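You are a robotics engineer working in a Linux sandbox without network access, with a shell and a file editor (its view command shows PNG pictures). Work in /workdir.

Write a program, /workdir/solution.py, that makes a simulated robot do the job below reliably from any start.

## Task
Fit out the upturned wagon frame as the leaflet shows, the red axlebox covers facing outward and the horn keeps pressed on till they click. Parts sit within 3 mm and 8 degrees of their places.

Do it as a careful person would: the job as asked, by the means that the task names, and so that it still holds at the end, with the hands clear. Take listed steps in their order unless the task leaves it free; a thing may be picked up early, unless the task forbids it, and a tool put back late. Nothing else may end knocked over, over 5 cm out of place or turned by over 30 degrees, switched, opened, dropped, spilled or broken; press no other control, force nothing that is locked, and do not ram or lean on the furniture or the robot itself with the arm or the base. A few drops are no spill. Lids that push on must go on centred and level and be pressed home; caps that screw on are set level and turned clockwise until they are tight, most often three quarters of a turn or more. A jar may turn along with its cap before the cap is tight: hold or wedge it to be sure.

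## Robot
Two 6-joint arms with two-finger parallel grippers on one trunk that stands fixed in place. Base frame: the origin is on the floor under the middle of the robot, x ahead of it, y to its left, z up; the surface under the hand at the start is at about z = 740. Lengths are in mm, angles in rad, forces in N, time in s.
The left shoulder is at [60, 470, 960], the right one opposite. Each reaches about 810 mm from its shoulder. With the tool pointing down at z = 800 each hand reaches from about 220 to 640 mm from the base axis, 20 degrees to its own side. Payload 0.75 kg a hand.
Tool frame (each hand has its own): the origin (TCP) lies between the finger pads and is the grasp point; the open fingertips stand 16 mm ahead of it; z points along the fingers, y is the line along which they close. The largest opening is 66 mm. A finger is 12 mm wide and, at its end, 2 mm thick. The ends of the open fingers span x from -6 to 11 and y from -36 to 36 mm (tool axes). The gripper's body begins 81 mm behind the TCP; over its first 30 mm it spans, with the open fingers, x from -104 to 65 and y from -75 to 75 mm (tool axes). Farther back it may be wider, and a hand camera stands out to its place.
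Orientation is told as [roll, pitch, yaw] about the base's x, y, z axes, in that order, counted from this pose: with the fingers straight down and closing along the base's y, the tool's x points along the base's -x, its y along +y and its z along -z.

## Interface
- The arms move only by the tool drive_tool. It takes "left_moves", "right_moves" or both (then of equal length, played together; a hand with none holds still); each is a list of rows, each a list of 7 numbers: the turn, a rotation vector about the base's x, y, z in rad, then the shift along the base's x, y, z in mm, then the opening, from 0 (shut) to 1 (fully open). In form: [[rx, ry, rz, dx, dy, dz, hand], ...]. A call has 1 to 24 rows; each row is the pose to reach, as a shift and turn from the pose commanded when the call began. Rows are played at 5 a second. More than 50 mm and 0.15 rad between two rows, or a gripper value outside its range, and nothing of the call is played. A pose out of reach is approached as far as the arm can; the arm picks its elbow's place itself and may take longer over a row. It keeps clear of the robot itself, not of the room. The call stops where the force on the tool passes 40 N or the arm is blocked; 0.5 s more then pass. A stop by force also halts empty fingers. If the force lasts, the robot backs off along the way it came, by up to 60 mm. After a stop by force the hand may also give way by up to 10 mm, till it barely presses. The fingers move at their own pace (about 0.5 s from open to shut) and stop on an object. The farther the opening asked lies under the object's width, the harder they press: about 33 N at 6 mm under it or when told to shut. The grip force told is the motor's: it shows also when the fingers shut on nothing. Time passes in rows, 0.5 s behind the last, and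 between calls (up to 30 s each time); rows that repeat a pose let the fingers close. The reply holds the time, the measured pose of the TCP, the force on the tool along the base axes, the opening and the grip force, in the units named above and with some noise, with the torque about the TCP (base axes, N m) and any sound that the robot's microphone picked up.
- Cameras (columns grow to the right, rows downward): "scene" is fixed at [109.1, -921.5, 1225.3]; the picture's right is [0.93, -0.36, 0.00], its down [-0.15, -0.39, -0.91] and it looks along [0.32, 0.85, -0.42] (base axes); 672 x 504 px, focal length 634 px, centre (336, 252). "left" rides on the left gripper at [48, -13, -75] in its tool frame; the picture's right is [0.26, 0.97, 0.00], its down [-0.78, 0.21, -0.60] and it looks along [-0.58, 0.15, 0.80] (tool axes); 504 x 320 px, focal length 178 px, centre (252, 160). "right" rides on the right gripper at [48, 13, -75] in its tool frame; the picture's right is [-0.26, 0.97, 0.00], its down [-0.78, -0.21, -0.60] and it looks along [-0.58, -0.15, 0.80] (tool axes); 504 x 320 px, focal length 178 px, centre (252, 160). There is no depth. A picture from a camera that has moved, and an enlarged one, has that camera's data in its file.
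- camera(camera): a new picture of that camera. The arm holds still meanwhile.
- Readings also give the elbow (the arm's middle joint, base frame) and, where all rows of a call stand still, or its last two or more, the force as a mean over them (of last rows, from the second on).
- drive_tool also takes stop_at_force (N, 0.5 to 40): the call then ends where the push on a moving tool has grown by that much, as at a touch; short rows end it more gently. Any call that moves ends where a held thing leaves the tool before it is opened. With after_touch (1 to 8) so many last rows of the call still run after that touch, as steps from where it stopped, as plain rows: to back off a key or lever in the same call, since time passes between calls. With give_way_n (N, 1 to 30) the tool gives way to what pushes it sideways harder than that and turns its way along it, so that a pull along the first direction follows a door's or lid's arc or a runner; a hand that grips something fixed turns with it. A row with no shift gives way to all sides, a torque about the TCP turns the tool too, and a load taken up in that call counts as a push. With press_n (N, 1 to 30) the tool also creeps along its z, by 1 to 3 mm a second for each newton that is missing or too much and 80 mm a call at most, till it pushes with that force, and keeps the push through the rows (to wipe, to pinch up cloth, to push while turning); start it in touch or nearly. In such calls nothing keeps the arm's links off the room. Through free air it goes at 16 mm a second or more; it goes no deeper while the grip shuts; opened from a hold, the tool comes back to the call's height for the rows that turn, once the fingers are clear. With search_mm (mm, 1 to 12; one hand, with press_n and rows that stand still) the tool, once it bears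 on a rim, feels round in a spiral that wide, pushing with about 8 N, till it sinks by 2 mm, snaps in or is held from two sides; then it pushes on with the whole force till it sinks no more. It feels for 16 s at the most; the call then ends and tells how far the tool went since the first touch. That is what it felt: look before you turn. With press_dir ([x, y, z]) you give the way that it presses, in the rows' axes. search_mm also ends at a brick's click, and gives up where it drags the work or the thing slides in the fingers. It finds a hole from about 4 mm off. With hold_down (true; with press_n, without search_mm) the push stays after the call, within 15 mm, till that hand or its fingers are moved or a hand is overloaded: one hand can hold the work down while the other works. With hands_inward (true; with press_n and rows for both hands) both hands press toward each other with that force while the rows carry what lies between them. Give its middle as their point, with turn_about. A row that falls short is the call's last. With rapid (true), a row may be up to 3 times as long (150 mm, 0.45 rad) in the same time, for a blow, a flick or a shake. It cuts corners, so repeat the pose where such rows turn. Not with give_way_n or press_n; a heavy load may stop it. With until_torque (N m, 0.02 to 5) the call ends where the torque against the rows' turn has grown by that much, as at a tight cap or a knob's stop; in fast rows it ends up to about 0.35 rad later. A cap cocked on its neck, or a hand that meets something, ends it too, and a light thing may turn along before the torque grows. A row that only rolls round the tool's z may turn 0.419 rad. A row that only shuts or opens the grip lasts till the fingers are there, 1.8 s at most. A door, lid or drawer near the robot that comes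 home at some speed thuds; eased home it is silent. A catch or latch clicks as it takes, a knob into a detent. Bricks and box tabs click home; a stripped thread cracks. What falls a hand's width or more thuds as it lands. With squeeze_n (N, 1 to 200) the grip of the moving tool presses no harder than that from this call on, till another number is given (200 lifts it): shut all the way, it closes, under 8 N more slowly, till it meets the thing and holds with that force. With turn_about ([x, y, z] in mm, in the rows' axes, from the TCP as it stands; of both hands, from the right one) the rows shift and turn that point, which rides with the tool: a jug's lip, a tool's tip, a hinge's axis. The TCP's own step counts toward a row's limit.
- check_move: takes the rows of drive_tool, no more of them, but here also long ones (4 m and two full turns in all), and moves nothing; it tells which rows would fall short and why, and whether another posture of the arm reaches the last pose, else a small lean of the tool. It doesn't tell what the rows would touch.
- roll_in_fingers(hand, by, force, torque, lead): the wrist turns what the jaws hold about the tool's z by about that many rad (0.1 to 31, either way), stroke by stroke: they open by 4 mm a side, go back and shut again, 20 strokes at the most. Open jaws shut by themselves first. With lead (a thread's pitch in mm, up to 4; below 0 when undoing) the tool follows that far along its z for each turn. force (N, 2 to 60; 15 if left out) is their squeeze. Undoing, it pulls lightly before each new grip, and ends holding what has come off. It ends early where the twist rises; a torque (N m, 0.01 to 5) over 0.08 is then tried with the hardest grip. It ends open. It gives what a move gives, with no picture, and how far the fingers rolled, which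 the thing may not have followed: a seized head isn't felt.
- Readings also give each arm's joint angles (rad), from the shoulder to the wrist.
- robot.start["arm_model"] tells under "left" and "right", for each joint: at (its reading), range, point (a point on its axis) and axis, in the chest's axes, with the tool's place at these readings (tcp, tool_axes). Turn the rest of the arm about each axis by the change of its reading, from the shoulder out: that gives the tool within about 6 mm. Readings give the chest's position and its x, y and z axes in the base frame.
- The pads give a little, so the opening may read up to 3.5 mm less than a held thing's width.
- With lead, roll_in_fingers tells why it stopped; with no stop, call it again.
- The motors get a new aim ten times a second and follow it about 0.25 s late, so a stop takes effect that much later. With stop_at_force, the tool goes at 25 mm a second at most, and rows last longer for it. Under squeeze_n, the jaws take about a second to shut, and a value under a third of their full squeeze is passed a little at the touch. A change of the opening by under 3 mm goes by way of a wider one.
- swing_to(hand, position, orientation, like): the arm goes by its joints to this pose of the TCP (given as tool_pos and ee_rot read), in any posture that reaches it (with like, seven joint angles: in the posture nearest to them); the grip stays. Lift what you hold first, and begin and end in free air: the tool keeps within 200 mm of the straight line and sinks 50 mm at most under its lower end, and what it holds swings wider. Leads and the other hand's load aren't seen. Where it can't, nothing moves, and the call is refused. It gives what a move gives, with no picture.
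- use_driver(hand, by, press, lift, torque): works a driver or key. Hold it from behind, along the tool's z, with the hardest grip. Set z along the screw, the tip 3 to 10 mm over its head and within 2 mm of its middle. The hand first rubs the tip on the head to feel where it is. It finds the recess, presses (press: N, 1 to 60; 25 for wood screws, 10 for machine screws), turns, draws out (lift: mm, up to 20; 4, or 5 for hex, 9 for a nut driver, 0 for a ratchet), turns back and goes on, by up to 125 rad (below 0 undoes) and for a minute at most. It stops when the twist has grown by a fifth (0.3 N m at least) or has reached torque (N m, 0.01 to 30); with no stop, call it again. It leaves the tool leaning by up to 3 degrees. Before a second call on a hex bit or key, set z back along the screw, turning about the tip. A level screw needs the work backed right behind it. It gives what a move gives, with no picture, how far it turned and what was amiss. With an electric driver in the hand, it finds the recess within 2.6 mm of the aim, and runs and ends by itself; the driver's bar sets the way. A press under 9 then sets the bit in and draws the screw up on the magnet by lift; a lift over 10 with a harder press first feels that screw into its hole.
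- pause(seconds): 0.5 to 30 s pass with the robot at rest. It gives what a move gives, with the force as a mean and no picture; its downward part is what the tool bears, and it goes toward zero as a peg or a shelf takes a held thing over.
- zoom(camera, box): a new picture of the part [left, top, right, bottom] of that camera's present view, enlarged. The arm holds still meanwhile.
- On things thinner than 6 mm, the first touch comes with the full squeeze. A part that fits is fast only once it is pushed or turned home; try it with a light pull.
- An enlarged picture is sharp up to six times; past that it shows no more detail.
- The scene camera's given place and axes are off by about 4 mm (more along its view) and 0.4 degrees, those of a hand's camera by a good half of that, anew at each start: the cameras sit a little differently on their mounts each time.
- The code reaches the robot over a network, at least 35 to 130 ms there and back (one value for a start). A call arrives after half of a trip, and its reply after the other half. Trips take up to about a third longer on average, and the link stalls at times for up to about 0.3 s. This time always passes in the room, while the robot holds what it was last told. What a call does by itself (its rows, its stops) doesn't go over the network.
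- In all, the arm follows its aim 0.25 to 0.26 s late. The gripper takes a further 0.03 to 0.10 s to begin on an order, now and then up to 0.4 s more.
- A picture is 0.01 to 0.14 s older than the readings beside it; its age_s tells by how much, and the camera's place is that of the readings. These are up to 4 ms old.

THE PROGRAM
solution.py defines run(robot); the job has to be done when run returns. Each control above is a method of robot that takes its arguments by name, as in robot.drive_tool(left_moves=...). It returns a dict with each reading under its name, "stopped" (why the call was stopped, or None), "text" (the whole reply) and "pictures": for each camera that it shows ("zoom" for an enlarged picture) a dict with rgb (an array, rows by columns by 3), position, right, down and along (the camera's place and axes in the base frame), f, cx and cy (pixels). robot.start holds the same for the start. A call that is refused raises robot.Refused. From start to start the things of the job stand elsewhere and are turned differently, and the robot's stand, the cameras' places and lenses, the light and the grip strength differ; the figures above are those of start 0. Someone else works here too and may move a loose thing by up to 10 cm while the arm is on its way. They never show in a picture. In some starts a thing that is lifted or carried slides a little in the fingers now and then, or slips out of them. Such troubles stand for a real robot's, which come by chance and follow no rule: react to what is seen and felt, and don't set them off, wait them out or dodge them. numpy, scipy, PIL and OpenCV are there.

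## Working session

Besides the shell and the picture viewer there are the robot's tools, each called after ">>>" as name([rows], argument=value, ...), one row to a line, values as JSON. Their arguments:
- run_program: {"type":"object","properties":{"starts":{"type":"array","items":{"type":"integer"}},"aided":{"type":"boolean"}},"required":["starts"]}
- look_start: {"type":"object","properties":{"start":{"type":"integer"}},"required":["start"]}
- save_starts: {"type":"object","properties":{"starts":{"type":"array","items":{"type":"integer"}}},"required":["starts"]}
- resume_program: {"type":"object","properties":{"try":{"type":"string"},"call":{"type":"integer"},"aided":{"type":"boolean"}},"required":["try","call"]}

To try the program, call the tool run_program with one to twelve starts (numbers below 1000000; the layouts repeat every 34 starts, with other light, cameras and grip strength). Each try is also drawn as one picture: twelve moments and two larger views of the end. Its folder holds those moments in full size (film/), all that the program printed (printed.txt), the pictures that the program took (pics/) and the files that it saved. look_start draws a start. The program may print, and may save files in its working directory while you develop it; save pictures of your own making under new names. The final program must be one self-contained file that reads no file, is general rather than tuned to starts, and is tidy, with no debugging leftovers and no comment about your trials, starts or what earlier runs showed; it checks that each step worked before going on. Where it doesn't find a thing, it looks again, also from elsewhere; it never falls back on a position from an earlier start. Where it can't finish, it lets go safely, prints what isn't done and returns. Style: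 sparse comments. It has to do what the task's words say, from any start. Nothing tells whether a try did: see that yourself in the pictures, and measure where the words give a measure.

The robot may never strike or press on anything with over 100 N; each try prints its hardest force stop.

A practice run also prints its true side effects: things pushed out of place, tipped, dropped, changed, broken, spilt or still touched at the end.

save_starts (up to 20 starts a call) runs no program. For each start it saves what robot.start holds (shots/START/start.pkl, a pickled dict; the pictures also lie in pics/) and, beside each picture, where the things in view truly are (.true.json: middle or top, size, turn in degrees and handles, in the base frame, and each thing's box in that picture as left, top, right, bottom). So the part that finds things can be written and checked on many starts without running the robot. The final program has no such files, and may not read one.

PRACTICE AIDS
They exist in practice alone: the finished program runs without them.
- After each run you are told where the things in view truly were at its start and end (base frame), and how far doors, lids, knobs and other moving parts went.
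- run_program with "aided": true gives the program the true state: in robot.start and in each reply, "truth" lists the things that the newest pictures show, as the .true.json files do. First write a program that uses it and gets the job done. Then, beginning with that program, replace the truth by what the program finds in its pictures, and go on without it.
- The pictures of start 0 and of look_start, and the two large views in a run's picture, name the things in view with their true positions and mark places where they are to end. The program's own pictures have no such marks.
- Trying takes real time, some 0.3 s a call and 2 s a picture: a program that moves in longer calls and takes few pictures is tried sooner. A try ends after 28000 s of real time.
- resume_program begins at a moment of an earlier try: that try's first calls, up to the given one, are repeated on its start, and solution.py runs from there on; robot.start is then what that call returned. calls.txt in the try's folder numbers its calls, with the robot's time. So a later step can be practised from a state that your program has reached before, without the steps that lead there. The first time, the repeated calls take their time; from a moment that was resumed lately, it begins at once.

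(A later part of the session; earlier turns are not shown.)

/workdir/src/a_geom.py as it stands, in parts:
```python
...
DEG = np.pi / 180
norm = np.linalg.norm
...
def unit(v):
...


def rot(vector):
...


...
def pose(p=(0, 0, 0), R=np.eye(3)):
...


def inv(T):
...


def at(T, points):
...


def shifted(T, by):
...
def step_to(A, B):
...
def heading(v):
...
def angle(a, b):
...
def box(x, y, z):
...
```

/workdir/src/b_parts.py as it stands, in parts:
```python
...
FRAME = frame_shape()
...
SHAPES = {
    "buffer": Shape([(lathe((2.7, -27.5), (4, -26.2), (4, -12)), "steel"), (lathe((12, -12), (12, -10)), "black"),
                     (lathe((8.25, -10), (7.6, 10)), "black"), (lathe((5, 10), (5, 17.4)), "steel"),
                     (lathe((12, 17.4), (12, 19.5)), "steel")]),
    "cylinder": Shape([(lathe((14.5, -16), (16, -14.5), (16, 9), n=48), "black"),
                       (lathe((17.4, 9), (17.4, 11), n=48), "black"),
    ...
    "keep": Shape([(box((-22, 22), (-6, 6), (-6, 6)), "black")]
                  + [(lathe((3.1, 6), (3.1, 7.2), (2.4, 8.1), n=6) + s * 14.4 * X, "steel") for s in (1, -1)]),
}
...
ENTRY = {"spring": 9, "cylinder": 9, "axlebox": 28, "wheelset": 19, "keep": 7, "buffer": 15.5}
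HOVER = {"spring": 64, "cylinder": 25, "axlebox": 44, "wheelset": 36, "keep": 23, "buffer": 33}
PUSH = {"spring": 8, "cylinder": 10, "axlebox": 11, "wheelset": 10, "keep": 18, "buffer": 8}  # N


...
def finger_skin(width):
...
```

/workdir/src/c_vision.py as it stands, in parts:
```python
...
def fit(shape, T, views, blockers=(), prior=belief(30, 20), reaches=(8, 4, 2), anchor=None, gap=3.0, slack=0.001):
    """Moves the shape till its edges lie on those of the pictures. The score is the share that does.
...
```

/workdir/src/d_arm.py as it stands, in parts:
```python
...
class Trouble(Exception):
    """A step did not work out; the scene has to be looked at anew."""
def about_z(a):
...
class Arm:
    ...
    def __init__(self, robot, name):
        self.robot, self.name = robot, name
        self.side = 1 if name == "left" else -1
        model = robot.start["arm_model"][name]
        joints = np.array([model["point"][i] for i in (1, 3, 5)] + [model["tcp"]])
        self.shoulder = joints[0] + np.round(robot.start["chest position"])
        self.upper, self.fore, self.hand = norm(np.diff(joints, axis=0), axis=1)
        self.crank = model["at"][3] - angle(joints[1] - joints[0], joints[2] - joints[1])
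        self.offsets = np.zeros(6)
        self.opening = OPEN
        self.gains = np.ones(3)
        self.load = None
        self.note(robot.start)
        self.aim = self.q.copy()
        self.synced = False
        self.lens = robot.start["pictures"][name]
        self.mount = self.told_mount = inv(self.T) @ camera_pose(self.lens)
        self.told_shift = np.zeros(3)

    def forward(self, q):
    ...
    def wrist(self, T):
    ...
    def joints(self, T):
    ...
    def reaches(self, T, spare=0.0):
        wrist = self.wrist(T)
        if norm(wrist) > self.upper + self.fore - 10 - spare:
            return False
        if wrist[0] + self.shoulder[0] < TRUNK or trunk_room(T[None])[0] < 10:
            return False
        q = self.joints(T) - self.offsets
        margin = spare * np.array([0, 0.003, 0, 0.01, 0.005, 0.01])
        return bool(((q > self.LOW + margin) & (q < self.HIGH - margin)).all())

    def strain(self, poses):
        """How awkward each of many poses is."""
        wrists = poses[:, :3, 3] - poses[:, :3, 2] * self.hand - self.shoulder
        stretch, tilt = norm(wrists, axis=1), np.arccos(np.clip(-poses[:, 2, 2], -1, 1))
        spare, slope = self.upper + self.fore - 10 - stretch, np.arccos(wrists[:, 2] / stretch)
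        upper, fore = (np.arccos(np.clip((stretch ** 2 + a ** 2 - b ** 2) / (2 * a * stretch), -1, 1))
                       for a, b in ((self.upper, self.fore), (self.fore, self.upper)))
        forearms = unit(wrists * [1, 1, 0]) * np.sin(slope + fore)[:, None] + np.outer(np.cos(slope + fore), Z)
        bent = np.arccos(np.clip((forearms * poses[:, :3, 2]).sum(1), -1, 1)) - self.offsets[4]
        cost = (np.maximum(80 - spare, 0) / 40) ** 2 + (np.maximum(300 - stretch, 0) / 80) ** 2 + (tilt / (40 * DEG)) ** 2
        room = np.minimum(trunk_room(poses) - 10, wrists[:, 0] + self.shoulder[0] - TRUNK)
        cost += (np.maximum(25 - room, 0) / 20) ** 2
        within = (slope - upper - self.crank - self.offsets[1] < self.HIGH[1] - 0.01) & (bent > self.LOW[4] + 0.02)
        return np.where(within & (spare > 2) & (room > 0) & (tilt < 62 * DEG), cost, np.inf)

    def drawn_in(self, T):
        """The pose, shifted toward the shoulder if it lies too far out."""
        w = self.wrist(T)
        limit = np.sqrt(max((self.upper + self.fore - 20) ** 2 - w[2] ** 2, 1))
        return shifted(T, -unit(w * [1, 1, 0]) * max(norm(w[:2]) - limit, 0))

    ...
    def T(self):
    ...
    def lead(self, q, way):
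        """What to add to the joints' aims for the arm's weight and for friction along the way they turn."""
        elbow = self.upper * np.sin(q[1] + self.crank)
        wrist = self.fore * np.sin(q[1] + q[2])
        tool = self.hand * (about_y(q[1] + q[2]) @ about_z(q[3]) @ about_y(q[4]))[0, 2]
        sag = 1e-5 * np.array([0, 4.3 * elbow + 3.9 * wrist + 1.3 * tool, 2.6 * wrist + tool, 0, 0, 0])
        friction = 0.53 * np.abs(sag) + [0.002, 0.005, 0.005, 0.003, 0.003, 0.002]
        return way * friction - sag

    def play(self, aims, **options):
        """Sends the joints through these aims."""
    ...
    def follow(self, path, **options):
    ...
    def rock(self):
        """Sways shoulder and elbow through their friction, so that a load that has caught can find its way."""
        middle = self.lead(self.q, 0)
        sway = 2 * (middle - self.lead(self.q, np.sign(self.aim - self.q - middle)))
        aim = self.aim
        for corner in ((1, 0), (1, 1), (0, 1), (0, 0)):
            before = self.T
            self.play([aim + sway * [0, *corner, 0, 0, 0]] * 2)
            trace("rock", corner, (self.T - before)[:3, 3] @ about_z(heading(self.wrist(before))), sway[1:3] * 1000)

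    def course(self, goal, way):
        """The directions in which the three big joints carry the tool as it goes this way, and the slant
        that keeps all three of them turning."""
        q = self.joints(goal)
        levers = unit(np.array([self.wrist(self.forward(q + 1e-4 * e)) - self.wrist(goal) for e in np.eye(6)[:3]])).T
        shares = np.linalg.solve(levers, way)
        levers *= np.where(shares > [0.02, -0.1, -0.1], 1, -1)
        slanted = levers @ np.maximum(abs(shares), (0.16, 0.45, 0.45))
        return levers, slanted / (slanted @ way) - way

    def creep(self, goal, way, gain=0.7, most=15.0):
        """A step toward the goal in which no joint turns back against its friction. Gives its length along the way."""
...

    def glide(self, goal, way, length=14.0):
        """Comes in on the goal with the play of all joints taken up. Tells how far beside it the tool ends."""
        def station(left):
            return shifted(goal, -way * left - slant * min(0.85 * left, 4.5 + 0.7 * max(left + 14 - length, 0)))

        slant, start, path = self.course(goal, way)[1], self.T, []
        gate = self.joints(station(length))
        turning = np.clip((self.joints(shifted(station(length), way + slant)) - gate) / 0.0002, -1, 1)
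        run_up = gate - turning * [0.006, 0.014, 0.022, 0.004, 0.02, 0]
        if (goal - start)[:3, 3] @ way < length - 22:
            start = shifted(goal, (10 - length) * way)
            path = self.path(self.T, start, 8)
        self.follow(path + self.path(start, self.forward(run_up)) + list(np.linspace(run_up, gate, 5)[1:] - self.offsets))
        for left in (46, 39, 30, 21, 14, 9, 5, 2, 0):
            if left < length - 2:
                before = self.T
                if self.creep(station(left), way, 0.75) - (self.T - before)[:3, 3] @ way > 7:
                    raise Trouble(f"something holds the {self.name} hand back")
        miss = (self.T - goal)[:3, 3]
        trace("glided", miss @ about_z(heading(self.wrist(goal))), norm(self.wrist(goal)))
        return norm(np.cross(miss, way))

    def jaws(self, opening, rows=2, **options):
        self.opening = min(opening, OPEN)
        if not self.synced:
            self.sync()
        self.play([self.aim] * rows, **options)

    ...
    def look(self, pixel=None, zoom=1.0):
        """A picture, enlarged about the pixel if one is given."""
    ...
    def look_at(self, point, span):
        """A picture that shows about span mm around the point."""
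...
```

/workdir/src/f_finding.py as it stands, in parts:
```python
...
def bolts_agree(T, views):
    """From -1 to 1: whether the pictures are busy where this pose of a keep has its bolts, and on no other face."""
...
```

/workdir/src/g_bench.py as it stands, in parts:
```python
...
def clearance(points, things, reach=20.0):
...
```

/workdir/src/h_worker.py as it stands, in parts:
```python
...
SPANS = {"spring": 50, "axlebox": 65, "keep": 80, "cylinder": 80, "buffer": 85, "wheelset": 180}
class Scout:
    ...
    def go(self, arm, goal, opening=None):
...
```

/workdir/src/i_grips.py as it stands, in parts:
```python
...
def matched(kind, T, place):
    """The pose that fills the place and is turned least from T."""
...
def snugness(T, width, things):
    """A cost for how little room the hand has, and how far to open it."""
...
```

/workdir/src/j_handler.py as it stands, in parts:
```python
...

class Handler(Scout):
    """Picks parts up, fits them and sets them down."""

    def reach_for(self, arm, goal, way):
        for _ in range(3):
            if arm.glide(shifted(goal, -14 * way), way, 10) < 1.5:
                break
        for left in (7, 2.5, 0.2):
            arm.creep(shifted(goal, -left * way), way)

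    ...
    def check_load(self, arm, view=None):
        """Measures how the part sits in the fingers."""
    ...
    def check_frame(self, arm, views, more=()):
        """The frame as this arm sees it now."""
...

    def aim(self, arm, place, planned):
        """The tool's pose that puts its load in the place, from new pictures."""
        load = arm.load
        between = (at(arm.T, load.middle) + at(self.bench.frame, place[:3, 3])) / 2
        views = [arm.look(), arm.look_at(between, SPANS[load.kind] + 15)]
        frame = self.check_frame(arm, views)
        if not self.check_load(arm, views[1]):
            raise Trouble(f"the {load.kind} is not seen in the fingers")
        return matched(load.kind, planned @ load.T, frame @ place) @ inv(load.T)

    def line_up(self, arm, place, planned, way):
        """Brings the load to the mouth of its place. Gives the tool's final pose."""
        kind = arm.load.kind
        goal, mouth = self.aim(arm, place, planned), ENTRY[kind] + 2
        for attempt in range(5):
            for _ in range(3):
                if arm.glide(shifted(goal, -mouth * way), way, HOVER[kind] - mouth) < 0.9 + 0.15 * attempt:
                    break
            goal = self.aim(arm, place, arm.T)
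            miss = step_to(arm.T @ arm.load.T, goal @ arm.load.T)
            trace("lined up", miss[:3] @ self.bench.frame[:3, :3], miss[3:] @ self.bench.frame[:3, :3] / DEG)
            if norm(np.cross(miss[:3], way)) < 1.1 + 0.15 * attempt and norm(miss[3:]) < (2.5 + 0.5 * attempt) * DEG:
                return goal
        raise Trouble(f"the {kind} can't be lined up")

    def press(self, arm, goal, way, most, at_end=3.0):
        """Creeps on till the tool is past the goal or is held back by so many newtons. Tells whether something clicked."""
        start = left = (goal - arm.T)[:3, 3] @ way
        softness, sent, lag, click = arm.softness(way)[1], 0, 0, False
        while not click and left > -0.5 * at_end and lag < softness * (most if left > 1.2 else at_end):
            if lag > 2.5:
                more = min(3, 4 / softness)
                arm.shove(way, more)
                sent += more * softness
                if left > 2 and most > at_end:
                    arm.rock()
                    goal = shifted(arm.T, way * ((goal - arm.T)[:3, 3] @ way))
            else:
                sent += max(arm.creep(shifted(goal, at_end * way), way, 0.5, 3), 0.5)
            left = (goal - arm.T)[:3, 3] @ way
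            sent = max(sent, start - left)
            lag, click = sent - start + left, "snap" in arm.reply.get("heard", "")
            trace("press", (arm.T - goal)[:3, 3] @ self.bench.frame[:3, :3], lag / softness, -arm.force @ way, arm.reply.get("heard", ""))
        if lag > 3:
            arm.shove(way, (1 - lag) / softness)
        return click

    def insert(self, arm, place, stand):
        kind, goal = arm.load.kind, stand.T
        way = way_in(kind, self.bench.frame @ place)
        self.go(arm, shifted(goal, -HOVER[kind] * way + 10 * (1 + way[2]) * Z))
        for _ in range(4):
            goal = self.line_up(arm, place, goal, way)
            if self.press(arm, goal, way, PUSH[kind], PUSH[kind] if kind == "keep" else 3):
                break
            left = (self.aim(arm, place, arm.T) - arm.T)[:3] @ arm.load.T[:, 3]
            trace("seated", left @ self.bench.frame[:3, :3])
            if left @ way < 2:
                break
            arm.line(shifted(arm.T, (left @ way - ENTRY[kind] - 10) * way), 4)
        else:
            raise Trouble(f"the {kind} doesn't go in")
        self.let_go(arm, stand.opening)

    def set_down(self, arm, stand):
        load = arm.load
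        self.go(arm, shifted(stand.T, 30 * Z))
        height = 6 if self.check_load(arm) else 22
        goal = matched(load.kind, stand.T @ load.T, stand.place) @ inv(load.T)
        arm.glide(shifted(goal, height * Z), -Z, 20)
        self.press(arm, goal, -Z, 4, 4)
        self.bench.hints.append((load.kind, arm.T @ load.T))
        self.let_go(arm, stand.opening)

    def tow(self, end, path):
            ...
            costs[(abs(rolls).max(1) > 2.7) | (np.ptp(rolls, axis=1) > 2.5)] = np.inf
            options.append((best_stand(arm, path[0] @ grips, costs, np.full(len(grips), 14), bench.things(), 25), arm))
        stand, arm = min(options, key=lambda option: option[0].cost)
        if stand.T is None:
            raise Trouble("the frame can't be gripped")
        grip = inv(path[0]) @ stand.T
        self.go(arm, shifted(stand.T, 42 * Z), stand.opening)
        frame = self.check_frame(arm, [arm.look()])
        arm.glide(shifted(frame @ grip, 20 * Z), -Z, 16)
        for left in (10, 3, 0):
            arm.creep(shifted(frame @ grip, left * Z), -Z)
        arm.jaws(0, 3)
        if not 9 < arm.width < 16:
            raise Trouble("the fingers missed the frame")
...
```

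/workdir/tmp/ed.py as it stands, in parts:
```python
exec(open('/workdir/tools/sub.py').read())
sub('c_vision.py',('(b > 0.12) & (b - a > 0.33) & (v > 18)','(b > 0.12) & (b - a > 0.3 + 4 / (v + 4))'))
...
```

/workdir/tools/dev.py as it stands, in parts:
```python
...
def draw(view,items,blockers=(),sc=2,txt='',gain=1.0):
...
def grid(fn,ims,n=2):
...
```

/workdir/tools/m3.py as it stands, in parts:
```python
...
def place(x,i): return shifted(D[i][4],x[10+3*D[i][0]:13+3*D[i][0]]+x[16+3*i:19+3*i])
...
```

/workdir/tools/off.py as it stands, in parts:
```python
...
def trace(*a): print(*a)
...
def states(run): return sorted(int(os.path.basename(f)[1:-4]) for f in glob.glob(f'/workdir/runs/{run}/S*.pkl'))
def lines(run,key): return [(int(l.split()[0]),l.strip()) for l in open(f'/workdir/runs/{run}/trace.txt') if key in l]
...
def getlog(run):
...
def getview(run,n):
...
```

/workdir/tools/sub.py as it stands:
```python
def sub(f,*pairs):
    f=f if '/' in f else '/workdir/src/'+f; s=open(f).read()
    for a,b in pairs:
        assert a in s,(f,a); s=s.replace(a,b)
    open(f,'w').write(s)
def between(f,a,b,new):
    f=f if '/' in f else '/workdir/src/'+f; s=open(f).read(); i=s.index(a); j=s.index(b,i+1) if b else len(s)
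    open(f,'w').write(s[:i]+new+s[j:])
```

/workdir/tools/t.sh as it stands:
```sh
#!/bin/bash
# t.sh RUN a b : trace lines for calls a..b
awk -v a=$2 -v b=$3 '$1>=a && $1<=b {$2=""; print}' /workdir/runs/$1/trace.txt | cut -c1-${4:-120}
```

```bash
cd /workdir; ls runs/031_start0 | grep -v '^S[0-9]' ; cat > tmp/p1.py <<'EOF'
exec(open('/workdir/tools/sub.py').read())
sub('d_arm.py',
('''        self.crank = model["at"][3]''','''        self.stretch = self.upper + self.fore - 20  # beyond this, friction shows as a force that stops the arm
        self.crank = model["at"][3]'''),
('''        if norm(wrist) > self.upper + self.fore - 10 - spare:''','''        if norm(wrist) > self.stretch - spare:'''),
('''spare, slope = self.upper + self.fore - 10 - stretch,''','''spare, slope = self.stretch - stretch,'''),
('''        cost = (np.maximum(80 - spare, 0) / 40) ** 2 + (np.maximum(300 - stretch, 0) / 80) ** 2 + (tilt / (40 * DEG)) ** 2
''','''        cost = (np.maximum(70 - spare, 0) / 40) ** 2 + (np.maximum(300 - stretch, 0) / 80) ** 2 + (tilt / (40 * DEG)) ** 2
'''),
('''        cost += (np.maximum(25 - room, 0) / 20) ** 2
''','''        cost += (np.maximum(25 - room, 0) / 20) ** 2 + (np.maximum(25 - spare, 0) / 12) ** 2
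'''),
('''max((self.upper + self.fore - 20) ** 2''','''max((self.stretch - 12) ** 2'''),
('''        friction = 0.53''','''        if self.load and self.load.kind == "wheelset":
            sag += 1e-5 * np.array([0, 1.35 * (elbow + wrist + tool), 1.7 * (wrist + tool), 0, 0, 0])
        friction = 0.53'''),
)
between('d_arm.py','        aim = self.aim\n        for corner','    def course','''        self.play([self.aim + sway * [0, *corner, 0, 0, 0] for corner in ((1, 0), (1, 1), (0, 1), (0, 0)) for _ in range(4)])

''')
between('d_arm.py','    def glide','    def jaws','''    def glide(self, goal, way, length, within):
        """Comes in on the goal with the play of all joints taken up, and anew if it ends farther beside it than so."""
        def station(left):
            return shifted(goal, -way * left - slant * min(0.85 * left, 4.5 + 0.7 * max(left + 14 - length, 0)))

        slant, trim = self.course(goal, way)[1], np.zeros(3)
        for _ in range(3):
            gate, start, path = self.joints(shifted(station(length), trim)), self.T, []
            turning = np.clip((self.joints(shifted(station(length), trim + way + slant)) - gate) / 0.0002, -1, 1)
            run_up = gate - turning * [0.006, 0.014, 0.022, 0.004, 0.02, 0]
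            if (goal - start)[:3, 3] @ way < length - 22:
                start = shifted(goal, (10 - length) * way)
                path = self.path(self.T, start, 8)
            self.follow(path + self.path(start, self.forward(run_up)) + list(np.linspace(run_up, gate, 5)[1:] - self.offsets))
            trim = np.clip(trim + (station(length) - self.T)[:3, 3], -12, 12)
            for left in (46, 39, 30, 21, 14, 9, 5, 2, 0):
                if left < length - 2:
                    before = self.T
                    if self.creep(station(left), way, 0.75) - (self.T - before)[:3, 3] @ way > 7:
                        raise Trouble(f"something holds the {self.name} hand back")
            trace("glided", (self.T - goal)[:3, 3] @ about_z(heading(self.wrist(goal))), trim @ about_z(heading(self.wrist(goal))), norm(self.wrist(goal)))
            if norm(np.cross((self.T - goal)[:3, 3], way)) < within:
                break

''')
sub('b_parts.py',('"keep": 18, "buffer": 8}  # N\n','''"keep": 18, "buffer": 5}  # N
SLIDE = {"spring": 5, "cylinder": 5, "axlebox": 12, "wheelset": 6, "keep": 1.5, "buffer": 2}  # goes home alone from there
'''))
sub('j_handler.py',
('''        for _ in range(3):
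            if arm.glide(shifted(goal, -14 * way), way, 10) < 1.5:
                break
''','''        arm.glide(shifted(goal, -14 * way), way, 10, 1.5)
'''),
('''class Handler(Scout):''','''def filling(place, load, T):
    """The tool's pose, turned least from T, that puts its load in the place."""
    return matched(load.kind, T @ load.T, place) @ inv(load.T)


class Handler(Scout):'''),
('''        goal = matched(load.kind, stand.T @ load.T, stand.place) @ inv(load.T)
        arm.glide(shifted(goal, height * Z), -Z, 20)''','''        goal = filling(stand.place, load, stand.T)
        arm.glide(shifted(goal, height * Z), -Z, 20, 5)'''),
('''arm.glide(shifted(frame @ grip, 20 * Z), -Z, 16)''','''arm.glide(shifted(frame @ grip, 20 * Z), -Z, 16, 3)'''),
('''            left = (self.aim(arm, place, arm.T) - arm.T)[:3] @ arm.load.T[:, 3]
''','''            left = (self.aim(arm, place) - arm.T @ arm.load.T)[:3, 3]
'''),
('''            if left @ way < 2:''','''            if left @ way < SLIDE[kind]:'''),
('''        kind, goal = arm.load.kind, stand.T
''','''        kind = arm.load.kind
'''),
('''self.go(arm, shifted(goal, -HOVER[kind] * way + 10''','''self.go(arm, shifted(stand.T, -HOVER[kind] * way + 10'''),
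('''goal = self.line_up(arm, place, goal, way)''','''goal = self.line_up(arm, place, stand.T, way)'''),
)
between('j_handler.py','    def aim(','    def press(','''    def aim(self, arm, place, in_sight=False):
        """Takes new pictures of the load and of a place on the frame. Gives the place's pose."""
        held = at(arm.T, arm.load.middle)
        toward = at(self.bench.frame, place[:3, 3]) - held
        views = [arm.look(), arm.look_at(held + unit(toward) * min(norm(toward) / 2, 12), SPANS[arm.load.kind] + 15)]
        frame = self.check_frame(arm, views)
        if not self.check_load(arm, views[1]) and in_sight:
            raise Trouble(f"the {arm.load.kind} is not seen in the fingers")
        return frame @ place

    def line_up(self, arm, place, planned, way):
        """Brings the load to the mouth of its place. Gives the tool's final pose."""
        load, mouth = arm.load, ENTRY[arm.load.kind] + 2
        target = self.aim(arm, place, True)
        for attempt in range(5):
            arm.glide(shifted(filling(target, load, planned), -mouth * way), way, HOVER[load.kind] - mouth, 0.9 + 0.15 * attempt)
            target = self.aim(arm, place)
            goal = filling(target, load, arm.T)
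            miss = step_to(arm.T @ load.T, goal @ load.T)
            trace("lined up", miss[:3] @ self.bench.frame[:3, :3], miss[3:] @ self.bench.frame[:3, :3] / DEG)
            if norm(np.cross(miss[:3], way)) < 1.1 + 0.15 * attempt and norm(miss[3:]) < (2.5 + 0.5 * attempt) * DEG:
                return goal
        raise Trouble(f"the {load.kind} can't be lined up")

''')
EOF
python tmp/p1.py; tools/t.sh 031_start4 1083 1262 | grep -v rock | head -70
```

```text
calls.txt
film
film.png
log.pkl
pics
printed.txt
solution.py
trace.txt
1083  inspect spring 0.90 [400.8 -320.2 758.8] 179.58
1083  saved S1083
1083  plan spring 2 0.12 right [400.8 -320.2 758.8] [0.4 0.0]
1086  before pick spring 0.95 [-0.1 -0.3 0.1] -0.05
1091  glided [0.4 -0.7 -0.3] 371.60
1094  at pick [-0.8 -0.3 -0.7] [0.0 0.4 0.2]
1095  width 10.80 11.50 32.50
1097  in hand 0.94 [-1.0 -0.1 -0.4] [-0.0 0.7 0.0]
1101  frame 0.81 [-0.0 0.5 0.4] [0.0 0.2 0.1]
1101  in hand 0.87 [0.0 -0.1 -0.2] [-0.5 0.8 0.0]
1111  glided [2.7 3.3 1.3] 455.53
1121  glided [2.6 3.4 1.4] 455.53
1131  glided [2.7 3.3 1.3] 455.53
1133  frame 0.79 [-0.1 0.1 -0.3] [-0.0 0.2 0.0]
1133  in hand 0.86 [0.2 0.0 -0.1] [-0.1 1.4 0.0]
1133  lined up [-4.4 -0.7 -12.6] [-0.4 -0.4 0.0]
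1143  glided [2.8 3.1 2.0] 450.56
1153  glided [2.5 2.9 1.8] 450.56
1163  glided [2.6 2.7 2.4] 450.56
1165  frame 0.79 [-0.2 -0.5 0.0] [-0.0 0.2 0.0]
1165  in hand 0.86 [-0.0 -0.0 -0.1] [-0.2 1.2 0.0]
1165  lined up [-4.6 -0.3 -13.0] [-0.4 -0.1 -0.1]
1175  glided [3.4 3.0 2.5] 445.59
1185  glided [3.2 3.0 3.0] 445.59
1195  glided [3.2 2.7 2.9] 445.59
1197  frame 0.78 [-0.1 0.1 -0.1] [0.0 0.2 0.0]
1197  in hand 0.86 [-0.0 0.0 0.0] [-0.1 -0.1 0.0]
1197  lined up [-4.6 -0.0 -14.0] [0.6 1.1 -0.1]
1207  glided [3.0 2.5 2.1] 445.70
1217  glided [2.9 2.5 2.8] 445.70
1227  glided [2.9 2.7 2.2] 445.70
1229  frame 0.78 [-0.2 -0.2 -0.1] [0.0 0.2 0.0]
1229  in hand 0.87 [-0.0 0.1 0.0] [-0.2 -0.2 0.0]
1229  lined up [-4.5 0.1 -13.0] [0.4 1.2 0.0]
1239  glided [3.2 2.5 1.3] 445.85
1249  glided [3.0 2.4 1.7] 445.85
1259  glided [2.9 2.7 1.9] 445.85
1261  frame 0.78 [0.0 -0.4 0.0] [-0.0 0.2 -0.0]
1261  in hand 0.86 [-0.0 -0.0 -0.1] [-0.1 0.5 0.0]
1261  lined up [-4.4 0.1 -12.6] [0.1 0.5 0.0]
1261  TROUBLE the spring can't be lined up
1261  saved S1261
```

```bash
cd /workdir; cat > tmp/q1.py <<'EOF'
exec(open('/workdir/tools/off.py').read())
for run in ('031_start4','031_start0','031_start9','031_start10'):
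  S=states(run); L=getlog(run); last=None
  for n,l in lines(run,'lined up'):
    s=max(x for x in S if x<=n)
    pl=[x for m,x in lines(run,' plan ') if m<=n][-1]
    if 'spring' not in pl or s==last: continue
    last=s
    J=load(f'{run}/S{s}'); e=L[n]; T=e['tool']; F=J.bench.frame; R=inv(F)@T
    miss=np.array(l.split('[')[1].split(']')[0].split(),float)
    sk=finger_skin(e['width']); G=shifted(T,F[:3,:3]@(miss*[1,1,0]))
    print(run[9:],n,'yaw %.0f'%((heading(R[:3,1])/DEG)%180-90),'z',R[:3,2],'miss',miss,'clear now %.1f at goal %.1f'%(clearance(at(T,sk),[(FRAME,F)]),clearance(at(G,sk),[(FRAME,F)])),'snug %.1f'%snugness(shifted(T,F[:3,:3]@miss),11.5,[(FRAME,F)])[0])
EOF
OMP_NUM_THREADS=1 python tmp/q1.py
```

```text
4 757 yaw -15 z [ 0.53 -0.13 -0.84] miss [ -0.2  -0.6 -10.9] clear now -0.9 at goal -0.3 snug inf
4 807 yaw -15 z [ 0.12 -0.03 -0.99] miss [  0.1  -0.7 -11.3] clear now 2.0 at goal 2.7 snug 1.5
4 876 yaw 0 z [ 0.11  0.01 -0.99] miss [ -0.1  -0.6 -11. ] clear now 3.6 at goal 4.0 snug 0.0
4 1020 yaw 0 z [ 0.14  0.01 -0.99] miss [  0.6  -0.3 -10.4] clear now 4.2 at goal 4.5 snug 0.6
4 1133 yaw -29 z [ 0.03 -0.02 -1.  ] miss [ -4.4  -0.7 -12.6] clear now 0.3 at goal -1.3 snug inf
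4 1261 yaw -24 z [ 0.07 -0.05 -1.  ] miss [ -4.4   0.1 -12.6] clear now 0.4 at goal 0.2 snug inf
4 1468 yaw -15 z [ 0.1  -0.02 -0.99] miss [  0.1   0.5 -10.8] clear now 1.7 at goal 1.2 snug 6.6
4 1637 yaw -15 z [-0.03  0.02 -1.  ] miss [ -0.3  -0.1 -10.7] clear now 2.2 at goal 2.3 snug 2.8
4 1705 yaw 0 z [-0.04  0.02 -1.  ] miss [  0.1  -0.  -11.1] clear now 4.4 at goal 4.4 snug 0.1
4 1867 yaw 30 z [ 0.04  0.01 -1.  ] miss [ -5.    1.3 -14.9] clear now -0.3 at goal -1.4 snug inf
4 1995 yaw 27 z [ 0.05  0.02 -1.  ] miss [ -4.6   0.3 -13.1] clear now 0.3 at goal -0.6 snug inf
4 2049 yaw 0 z [-0.02  0.   -1.  ] miss [  1.6   0.2 -10.1] clear now 4.5 at goal 4.4 snug 0.0
4 2134 yaw -15 z [-0.01  0.01 -1.  ] miss [  0.1  -0.5 -11.3] clear now 1.9 at goal 2.4 snug 2.5
0 1117 yaw 1 z [-0.03  0.01 -1.  ] miss [  1.3  -0.1 -10.6] clear now 4.0 at goal 4.6 snug 0.1
0 1214 yaw -15 z [-0.03  0.01 -1.  ] miss [ -0.3   0.  -10.6] clear now 1.8 at goal 1.8 snug 4.8
0 1255 yaw 0 z [-0.01  0.01 -1.  ] miss [  0.7  -0.5 -10.3] clear now 4.4 at goal 4.7 snug 0.1
0 1366 yaw -14 z [ 0.44 -0.1  -0.89] miss [  0.1  -0.7 -10.6] clear now -0.1 at goal 0.6 snug inf
0 1426 yaw -14 z [ 0.42 -0.1  -0.9 ] miss [ 0.3 -0.2 -9.2] clear now -0.2 at goal -0.0 snug inf
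0 1572 yaw -15 z [ 0.17 -0.04 -0.98] miss [ 1.1 -0.6 -8.7] clear now 0.6 at goal 1.2 snug inf
0 1677 yaw -14 z [ 0.26 -0.06 -0.96] miss [  0.5  -0.9 -10.4] clear now 0.7 at goal 1.6 snug 5.1
0 1739 yaw 1 z [ 0.44  0.01 -0.9 ] miss [  0.7  -0.9 -10.3] clear now 3.1 at goal 4.2 snug 1.8
0 1812 yaw 1 z [ 0.42  0.01 -0.91] miss [  0.4  -0.2 -12.5] clear now 3.8 at goal 3.7 snug 0.1
0 1865 yaw 15 z [ 0.72  0.21 -0.66] miss [ -0.1  -0.5 -10.9] clear now 0.3 at goal -0.2 snug inf
9 907 yaw -15 z [ 0.42 -0.11 -0.9 ] miss [ -0.   -0.6 -11.2] clear now 0.3 at goal 0.9 snug inf
9 957 yaw -15 z [ 0.11 -0.04 -0.99] miss [  0.7   0.1 -10.4] clear now 1.4 at goal 1.2 snug inf
9 1046 yaw 15 z [ 0.11  0.04 -0.99] miss [ 0.9 -0.5 -9.5] clear now 2.3 at goal 2.0 snug 3.9
9 1087 yaw -0 z [-0.  0. -1.] miss [  0.8  -0.3 -10.7] clear now 4.9 at goal 4.3 snug 0.5
9 1149 yaw 15 z [-0.02  0.   -1.  ] miss [  1.2  -0.4 -11.1] clear now 1.2 at goal 1.2 snug inf
9 1231 yaw 29 z [ 0.02 -0.02 -1.  ] miss [ -4.2   1.3 -13.5] clear now -0.5 at goal -1.8 snug inf
9 1359 yaw 27 z [-0.01  0.   -1.  ] miss [-3.2  0.3 -8.6] clear now 0.4 at goal -0.6 snug inf
9 1409 yaw 15 z [ 0.01  0.   -1.  ] miss [ -0.    0.4 -11.1] clear now 2.1 at goal 2.4 snug 2.4
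10 673 yaw -15 z [-0.55  0.13 -0.83] miss [ -0.3   0.6 -10. ] clear now -1.0 at goal -0.5 snug inf
10 716 yaw 0 z [-0.27 -0.02 -0.96] miss [  0.3   0.2 -10.9] clear now 4.7 at goal 4.4 snug 0.0
10 882 yaw -15 z [-0.16  0.03 -0.99] miss [ -0.    0.8 -10.6] clear now 1.3 at goal 2.1 snug 3.4
10 922 yaw 0 z [ 0.04  0.   -1.  ] miss [ -0.9   1.2 -10.6] clear now 3.4 at goal 3.9 snug 0.5
10 1120 yaw 0 z [ 0.02 -0.01 -1.  ] miss [ -0.9   0.9 -10.2] clear now 3.8 at goal 4.6 snug 0.1
10 1213 yaw 0 z [ 0.02 -0.01 -1.  ] miss [ -0.9   0.2 -10.1] clear now 4.3 at goal 4.5 snug 0.6
10 1377 yaw 0 z [-0.03 -0.   -1.  ] miss [  0.3   0.6 -13. ] clear now 4.5 at goal 4.7 snug 0.0
10 1461 yaw 0 z [ 0.02 -0.01 -1.  ] miss [ -0.6  -0.2 -10.5] clear now 3.4 at goal 3.9 snug 0.2
```

```bash
cd /workdir; for s in 0 4 9 10 15; do grep "inspect keep" runs/031_start$s/trace.txt | sed "s/^/$s: /"; done; python tools/pm2.py 4 031_start0:2364,2366
```

```text
0: 152 158s inspect keep 0.80 [326.0 -201.8 746.1] 0.48
0: 176 196s inspect keep 0.71 [265.9 -355.6 746.6] 89.65
0: 184 211s inspect keep 0.81 [350.0 -443.6 751.7] 21.36
0: 188 218s inspect keep 0.84 [539.5 -480.2 744.0] 0.40
0: 472 615s inspect keep 0.80 [459.4 -579.7 743.7] 0.55
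0: 2366 3207s inspect keep 0.81 [340.4 -359.7 756.0] 90.60
0: 2494 3357s inspect keep 0.61 [340.3 -340.7 756.4] 10.38
0: 2630 3504s inspect keep 0.64 [339.6 -340.4 756.5] 179.22
0: 2662 3551s inspect keep 0.76 [340.7 -340.9 756.0] 90.47
4: 156 163s inspect keep 0.83 [572.8 -267.9 755.9] 0.63
4: 180 201s inspect keep 0.77 [597.1 -429.7 755.1] 0.71
4: 184 208s inspect keep 0.71 [513.7 -455.7 744.2] 91.58
4: 188 213s inspect keep 0.84 [405.4 -477.8 745.7] 0.48
4: 2627 3586s inspect keep 0.80 [519.3 -500.3 745.0] 0.37
9: 152 160s inspect keep 0.76 [629.8 -288.1 755.7] 1.65
9: 156 166s inspect keep 0.81 [363.8 -294.4 752.0] 23.13
9: 168 185s inspect keep 0.81 [642.0 -351.2 755.7] 1.37
9: 188 216s inspect keep 0.76 [488.6 -534.2 745.6] 2.12
10: 164 186s inspect keep 0.81 [363.4 -294.3 756.0] 0.27
10: 176 204s inspect keep 0.78 [719.7 -322.5 744.4] 0.92
10: 184 216s inspect keep 0.71 [342.0 -469.9 745.1] 0.59
10: 188 221s inspect keep 0.80 [430.5 -517.1 745.0] 0.13
15: 162 175s inspect keep 0.80 [587.0 -225.9 756.6] 0.17
15: 180 200s inspect keep 0.80 [574.1 -301.5 756.7] 0.28
15: 188 210s inspect keep 0.82 [568.5 -431.7 747.6] 1.10
15: 192 216s inspect keep 0.78 [419.6 -493.1 747.1] 1.49
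```

```bash
cd /workdir; python - <<'EOF'
exec(open('/workdir/tools/sub.py').read())
sub('b_parts.py',('''+ s * 14.4 * X, "steel") for s in (1, -1)]),''','''+ s * 14.4 * X, "steel") for s in (1, -1)],
                  [(box((-19.9, 19.9), (-3.65, 3.65), (-6.01,))[[0, 1, 3, 2]], -Z)]),'''))
EOF
cat > tmp/k1.py <<'EOF'
exec(open('/workdir/tools/off.py').read())
D=[]
for run in sorted(os.path.basename(p) for p in glob.glob('/workdir/runs/0[23]*')):
    if not os.path.exists(f'/workdir/runs/{run}/trace.txt') or run[:3] not in('029','030','031'): continue
    for n,l in lines(run,'inspect keep'):
        try:
            L=getlog(run); ns=[m for m in sorted(L) if m<=n and L[m]['name']=='zoom'][-2:]
            views=[getview(run,m) for m in ns]
        except Exception as e: print(run,n,e); continue
        p=np.array(l.split('[')[1].split(']')[0].split(),float)
        S=[s for s in states(run) if s>=n]
        if not S: continue
        B=load(f'{run}/S{S[0]}').bench
        P=[q for q in B.parts if q.kind=='keep' and norm(q.middle-p)<6]
        if not P: continue
        T=pose(p,P[0].T[:3,:3]); B.parts.remove(P[0])
        D.append((run,n,ns,T))
pickle.dump(D,open('/workdir/tmp/keeps.pkl','wb')); print(len(D))
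ims=[]
for run,n,ns,T in D:
    views=[getview(run,m) for m in ns]
    R=[fit(SHAPES['keep'],T@pose(R=rot(a*DEG*X)),views,(),reaches=(4,2),slack=0.2) for a in(0,90,180,270)]
    print(run[1:3]+run[9:],n,' | '.join('%3.0f %.2f %3d e%3.0f b%4.1f'%(angle(f.T[:3,2],Z)/DEG,f.score,f.count,(f.score-.4)*f.count,bolts_agree(f.T,views)) for f in R))
    if T[2,2]<.8 or n==2494: ims+=[draw(v,[],sc=1,txt=run[1:3]+run[9:]+':%d'%n,gain=1.8)[::2,::2] for v in views]
grid('a.png',ims,6)
EOF
OMP_NUM_THREADS=1 python tmp/k1.py
```

```text
42
290 225   1 0.79 585 e226 b 0.6 |  91 0.70 612 e184 b 0.1 | 178 0.46 632 e 41 b-0.4 |  91 0.58 556 e100 b-0.8
290 249  90 0.82 498 e207 b 0.3 |   1 0.64 588 e141 b-0.6 |  91 0.75 668 e237 b 0.2 | 180 0.59 619 e119 b 0.0
290 257  21 0.79 598 e233 b 0.8 |  75 0.68 603 e168 b-0.2 | 159 0.59 638 e122 b-0.8 | 105 0.68 563 e157 b-0.9
290 261   0 0.83 587 e253 b 0.8 |  90 0.72 556 e175 b-0.6 | 179 0.64 632 e151 b-0.8 |  91 0.74 592 e199 b-0.6
2915 163   0 0.83 609 e262 b 0.8 |  91 0.79 691 e267 b-1.0 | 179 0.63 649 e149 b-0.8 |  90 0.80 513 e205 b-1.0
2915 179   0 0.82 599 e254 b 0.8 |  91 0.79 672 e262 b-1.0 | 180 0.64 627 e149 b-0.7 |  90 0.77 504 e188 b-1.0
2915 187   1 0.82 612 e256 b 0.4 |  90 0.70 618 e186 b-0.4 | 179 0.58 656 e120 b-0.3 |  90 0.67 576 e158 b-0.4
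2915 191   3 0.80 575 e231 b 0.3 |  89 0.63 564 e130 b 0.3 | 179 0.56 641 e105 b-0.1 |  87 0.72 625 e201 b-0.1
294 160   1 0.82 590 e250 b 0.8 |  90 0.72 587 e186 b-0.4 | 179 0.62 631 e138 b-0.8 |  90 0.70 567 e169 b-0.1
294 186   1 0.74 610 e207 b 0.4 |  86 0.66 565 e146 b 0.3 | 179 0.54 656 e 91 b-0.2 |  91 0.62 517 e115 b-0.6
294 190  91 0.77 564 e210 b 0.6 | 180 0.59 603 e117 b 0.0 |  90 0.70 533 e162 b 0.7 |   0 0.65 566 e144 b-0.7
294 194   1 0.79 592 e232 b 0.6 |  88 0.78 618 e233 b-0.7 | 179 0.62 637 e140 b-0.5 |  91 0.69 566 e165 b-0.5
299 153   1 0.77 593 e218 b 0.8 |  91 0.72 552 e176 b-1.0 | 179 0.61 643 e136 b-0.8 |  87 0.69 669 e191 b-1.0
299 157  23 0.81 616 e254 b 0.5 |  71 0.74 564 e190 b-0.4 | 157 0.63 659 e149 b-0.2 | 109 0.63 657 e153 b-0.4
299 169   1 0.83 579 e247 b 0.8 |  89 0.74 650 e223 b-1.0 | 179 0.64 620 e147 b-0.8 |  91 0.76 508 e183 b-1.0
299 189   1 0.80 597 e241 b 0.6 |  91 0.71 664 e206 b-1.0 | 179 0.62 633 e139 b-0.7 |  90 0.76 511 e186 b-0.7
310 152   0 0.80 585 e233 b 0.8 |  91 0.70 601 e179 b-0.3 | 180 0.59 635 e121 b-0.8 |  93 0.57 561 e 96 b 0.0
310 176  90 0.83 499 e214 b 0.3 |   1 0.65 588 e146 b-0.6 |  91 0.75 667 e236 b 0.1 | 179 0.59 618 e120 b 0.0
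310 184  21 0.81 597 e243 b 0.8 |  75 0.69 596 e171 b-0.2 | 159 0.60 634 e129 b-0.8 | 105 0.70 558 e168 b-0.8
310 188   0 0.84 587 e260 b 0.8 |  90 0.72 560 e178 b-0.4 | 179 0.64 632 e154 b-0.8 |  91 0.74 591 e198 b-0.8
310 472   1 0.80 651 e261 b 0.8 |  90 0.72 645 e209 b-0.3 | 180 0.62 682 e151 b-0.8 |  90 0.70 631 e191 b-1.0
310 2366  91 0.74 607 e205 b 0.5 | 179 0.61 660 e141 b 0.0 |  90 0.87 583 e272 b 0.4 |   1 0.66 616 e161 b-0.6
310 2494  10 0.66 615 e157 b 0.6 | 101 0.64 528 e127 b-0.1 | 178 0.80 606 e244 b-0.5 |  80 0.64 563 e136 b-1.0
310 2630 179 0.96 585 e330 b-0.2 |  90 0.76 443 e160 b-0.7 |   1 0.73 549 e181 b 0.2 |  90 0.83 554 e237 b-0.4
310 2662  91 0.77 646 e241 b 0.6 | 179 0.59 692 e134 b 0.0 |  90 0.68 620 e177 b 0.6 |   1 0.65 653 e161 b-0.6
3110 164   0 0.81 598 e243 b 0.8 |  90 0.72 574 e183 b-0.8 | 180 0.62 646 e144 b-0.8 |  91 0.72 620 e197 b-0.0
3110 176   1 0.78 581 e223 b 0.8 |  89 0.68 652 e182 b-0.1 | 179 0.60 624 e122 b-0.8 |  91 0.71 507 e158 b-0.5
3110 184   1 0.71 586 e183 b 0.8 |  91 0.67 573 e153 b-0.9 | 179 0.54 604 e 85 b-0.8 |  83 0.67 561 e150 b-1.0
3110 188   0 0.80 534 e213 b 0.8 |  91 0.77 646 e238 b-0.6 | 180 0.60 567 e114 b-0.8 |  90 0.75 462 e162 b-0.7
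3115 162   0 0.80 579 e232 b 0.8 |  91 0.69 647 e191 b-1.0 | 180 0.60 626 e128 b-0.8 |  90 0.73 504 e168 b-1.0
3115 180   0 0.80 544 e220 b 0.8 |  91 0.78 551 e211 b-0.4 | 180 0.59 584 e113 b-0.8 |  90 0.75 451 e160 b-1.0
3115 188   1 0.82 604 e251 b 0.8 |  93 0.69 579 e166 b-0.1 | 179 0.63 654 e153 b-0.8 |  92 0.76 636 e228 b-1.0
3115 192   2 0.78 616 e235 b 0.8 |  88 0.84 624 e275 b-0.1 | 178 0.62 651 e141 b-0.7 |  92 0.76 598 e216 b-1.0
314 156   1 0.83 584 e253 b 0.8 |  90 0.72 580 e187 b-0.0 | 179 0.62 630 e141 b-0.8 |  90 0.70 566 e172 b-0.6
314 180   1 0.77 638 e239 b 0.8 |  90 0.70 630 e186 b-0.2 | 179 0.58 669 e119 b-0.8 |  90 0.70 624 e184 b-0.6
314 184  92 0.83 569 e243 b 0.6 | 179 0.55 643 e 93 b 0.0 |  88 0.74 628 e215 b 0.2 |   1 0.59 600 e115 b-0.7
314 188   0 0.84 595 e260 b 0.8 |  89 0.72 565 e179 b-0.8 | 179 0.64 631 e150 b-0.8 |  91 0.73 591 e194 b-0.8
314 2627   0 0.79 643 e254 b 0.8 |  90 0.69 635 e183 b-1.0 | 180 0.61 673 e143 b-0.8 |  90 0.70 612 e183 b-0.7
319 152   2 0.76 603 e219 b 0.8 |  87 0.68 671 e190 b-1.0 | 178 0.59 645 e121 b-0.8 |  91 0.70 545 e162 b-1.0
319 156  23 0.81 614 e249 b 0.8 |  71 0.73 562 e187 b-0.6 | 157 0.62 655 e147 b-0.8 | 109 0.62 653 e146 b-0.8
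319 168   1 0.81 578 e240 b 0.8 |  91 0.72 524 e169 b-1.0 | 179 0.62 627 e138 b-0.8 |  88 0.73 652 e218 b-1.0
319 188   2 0.76 594 e213 b 0.8 |  88 0.80 679 e270 b-1.0 | 178 0.58 628 e114 b-0.8 |  92 0.70 483 e146 b-1.0
```

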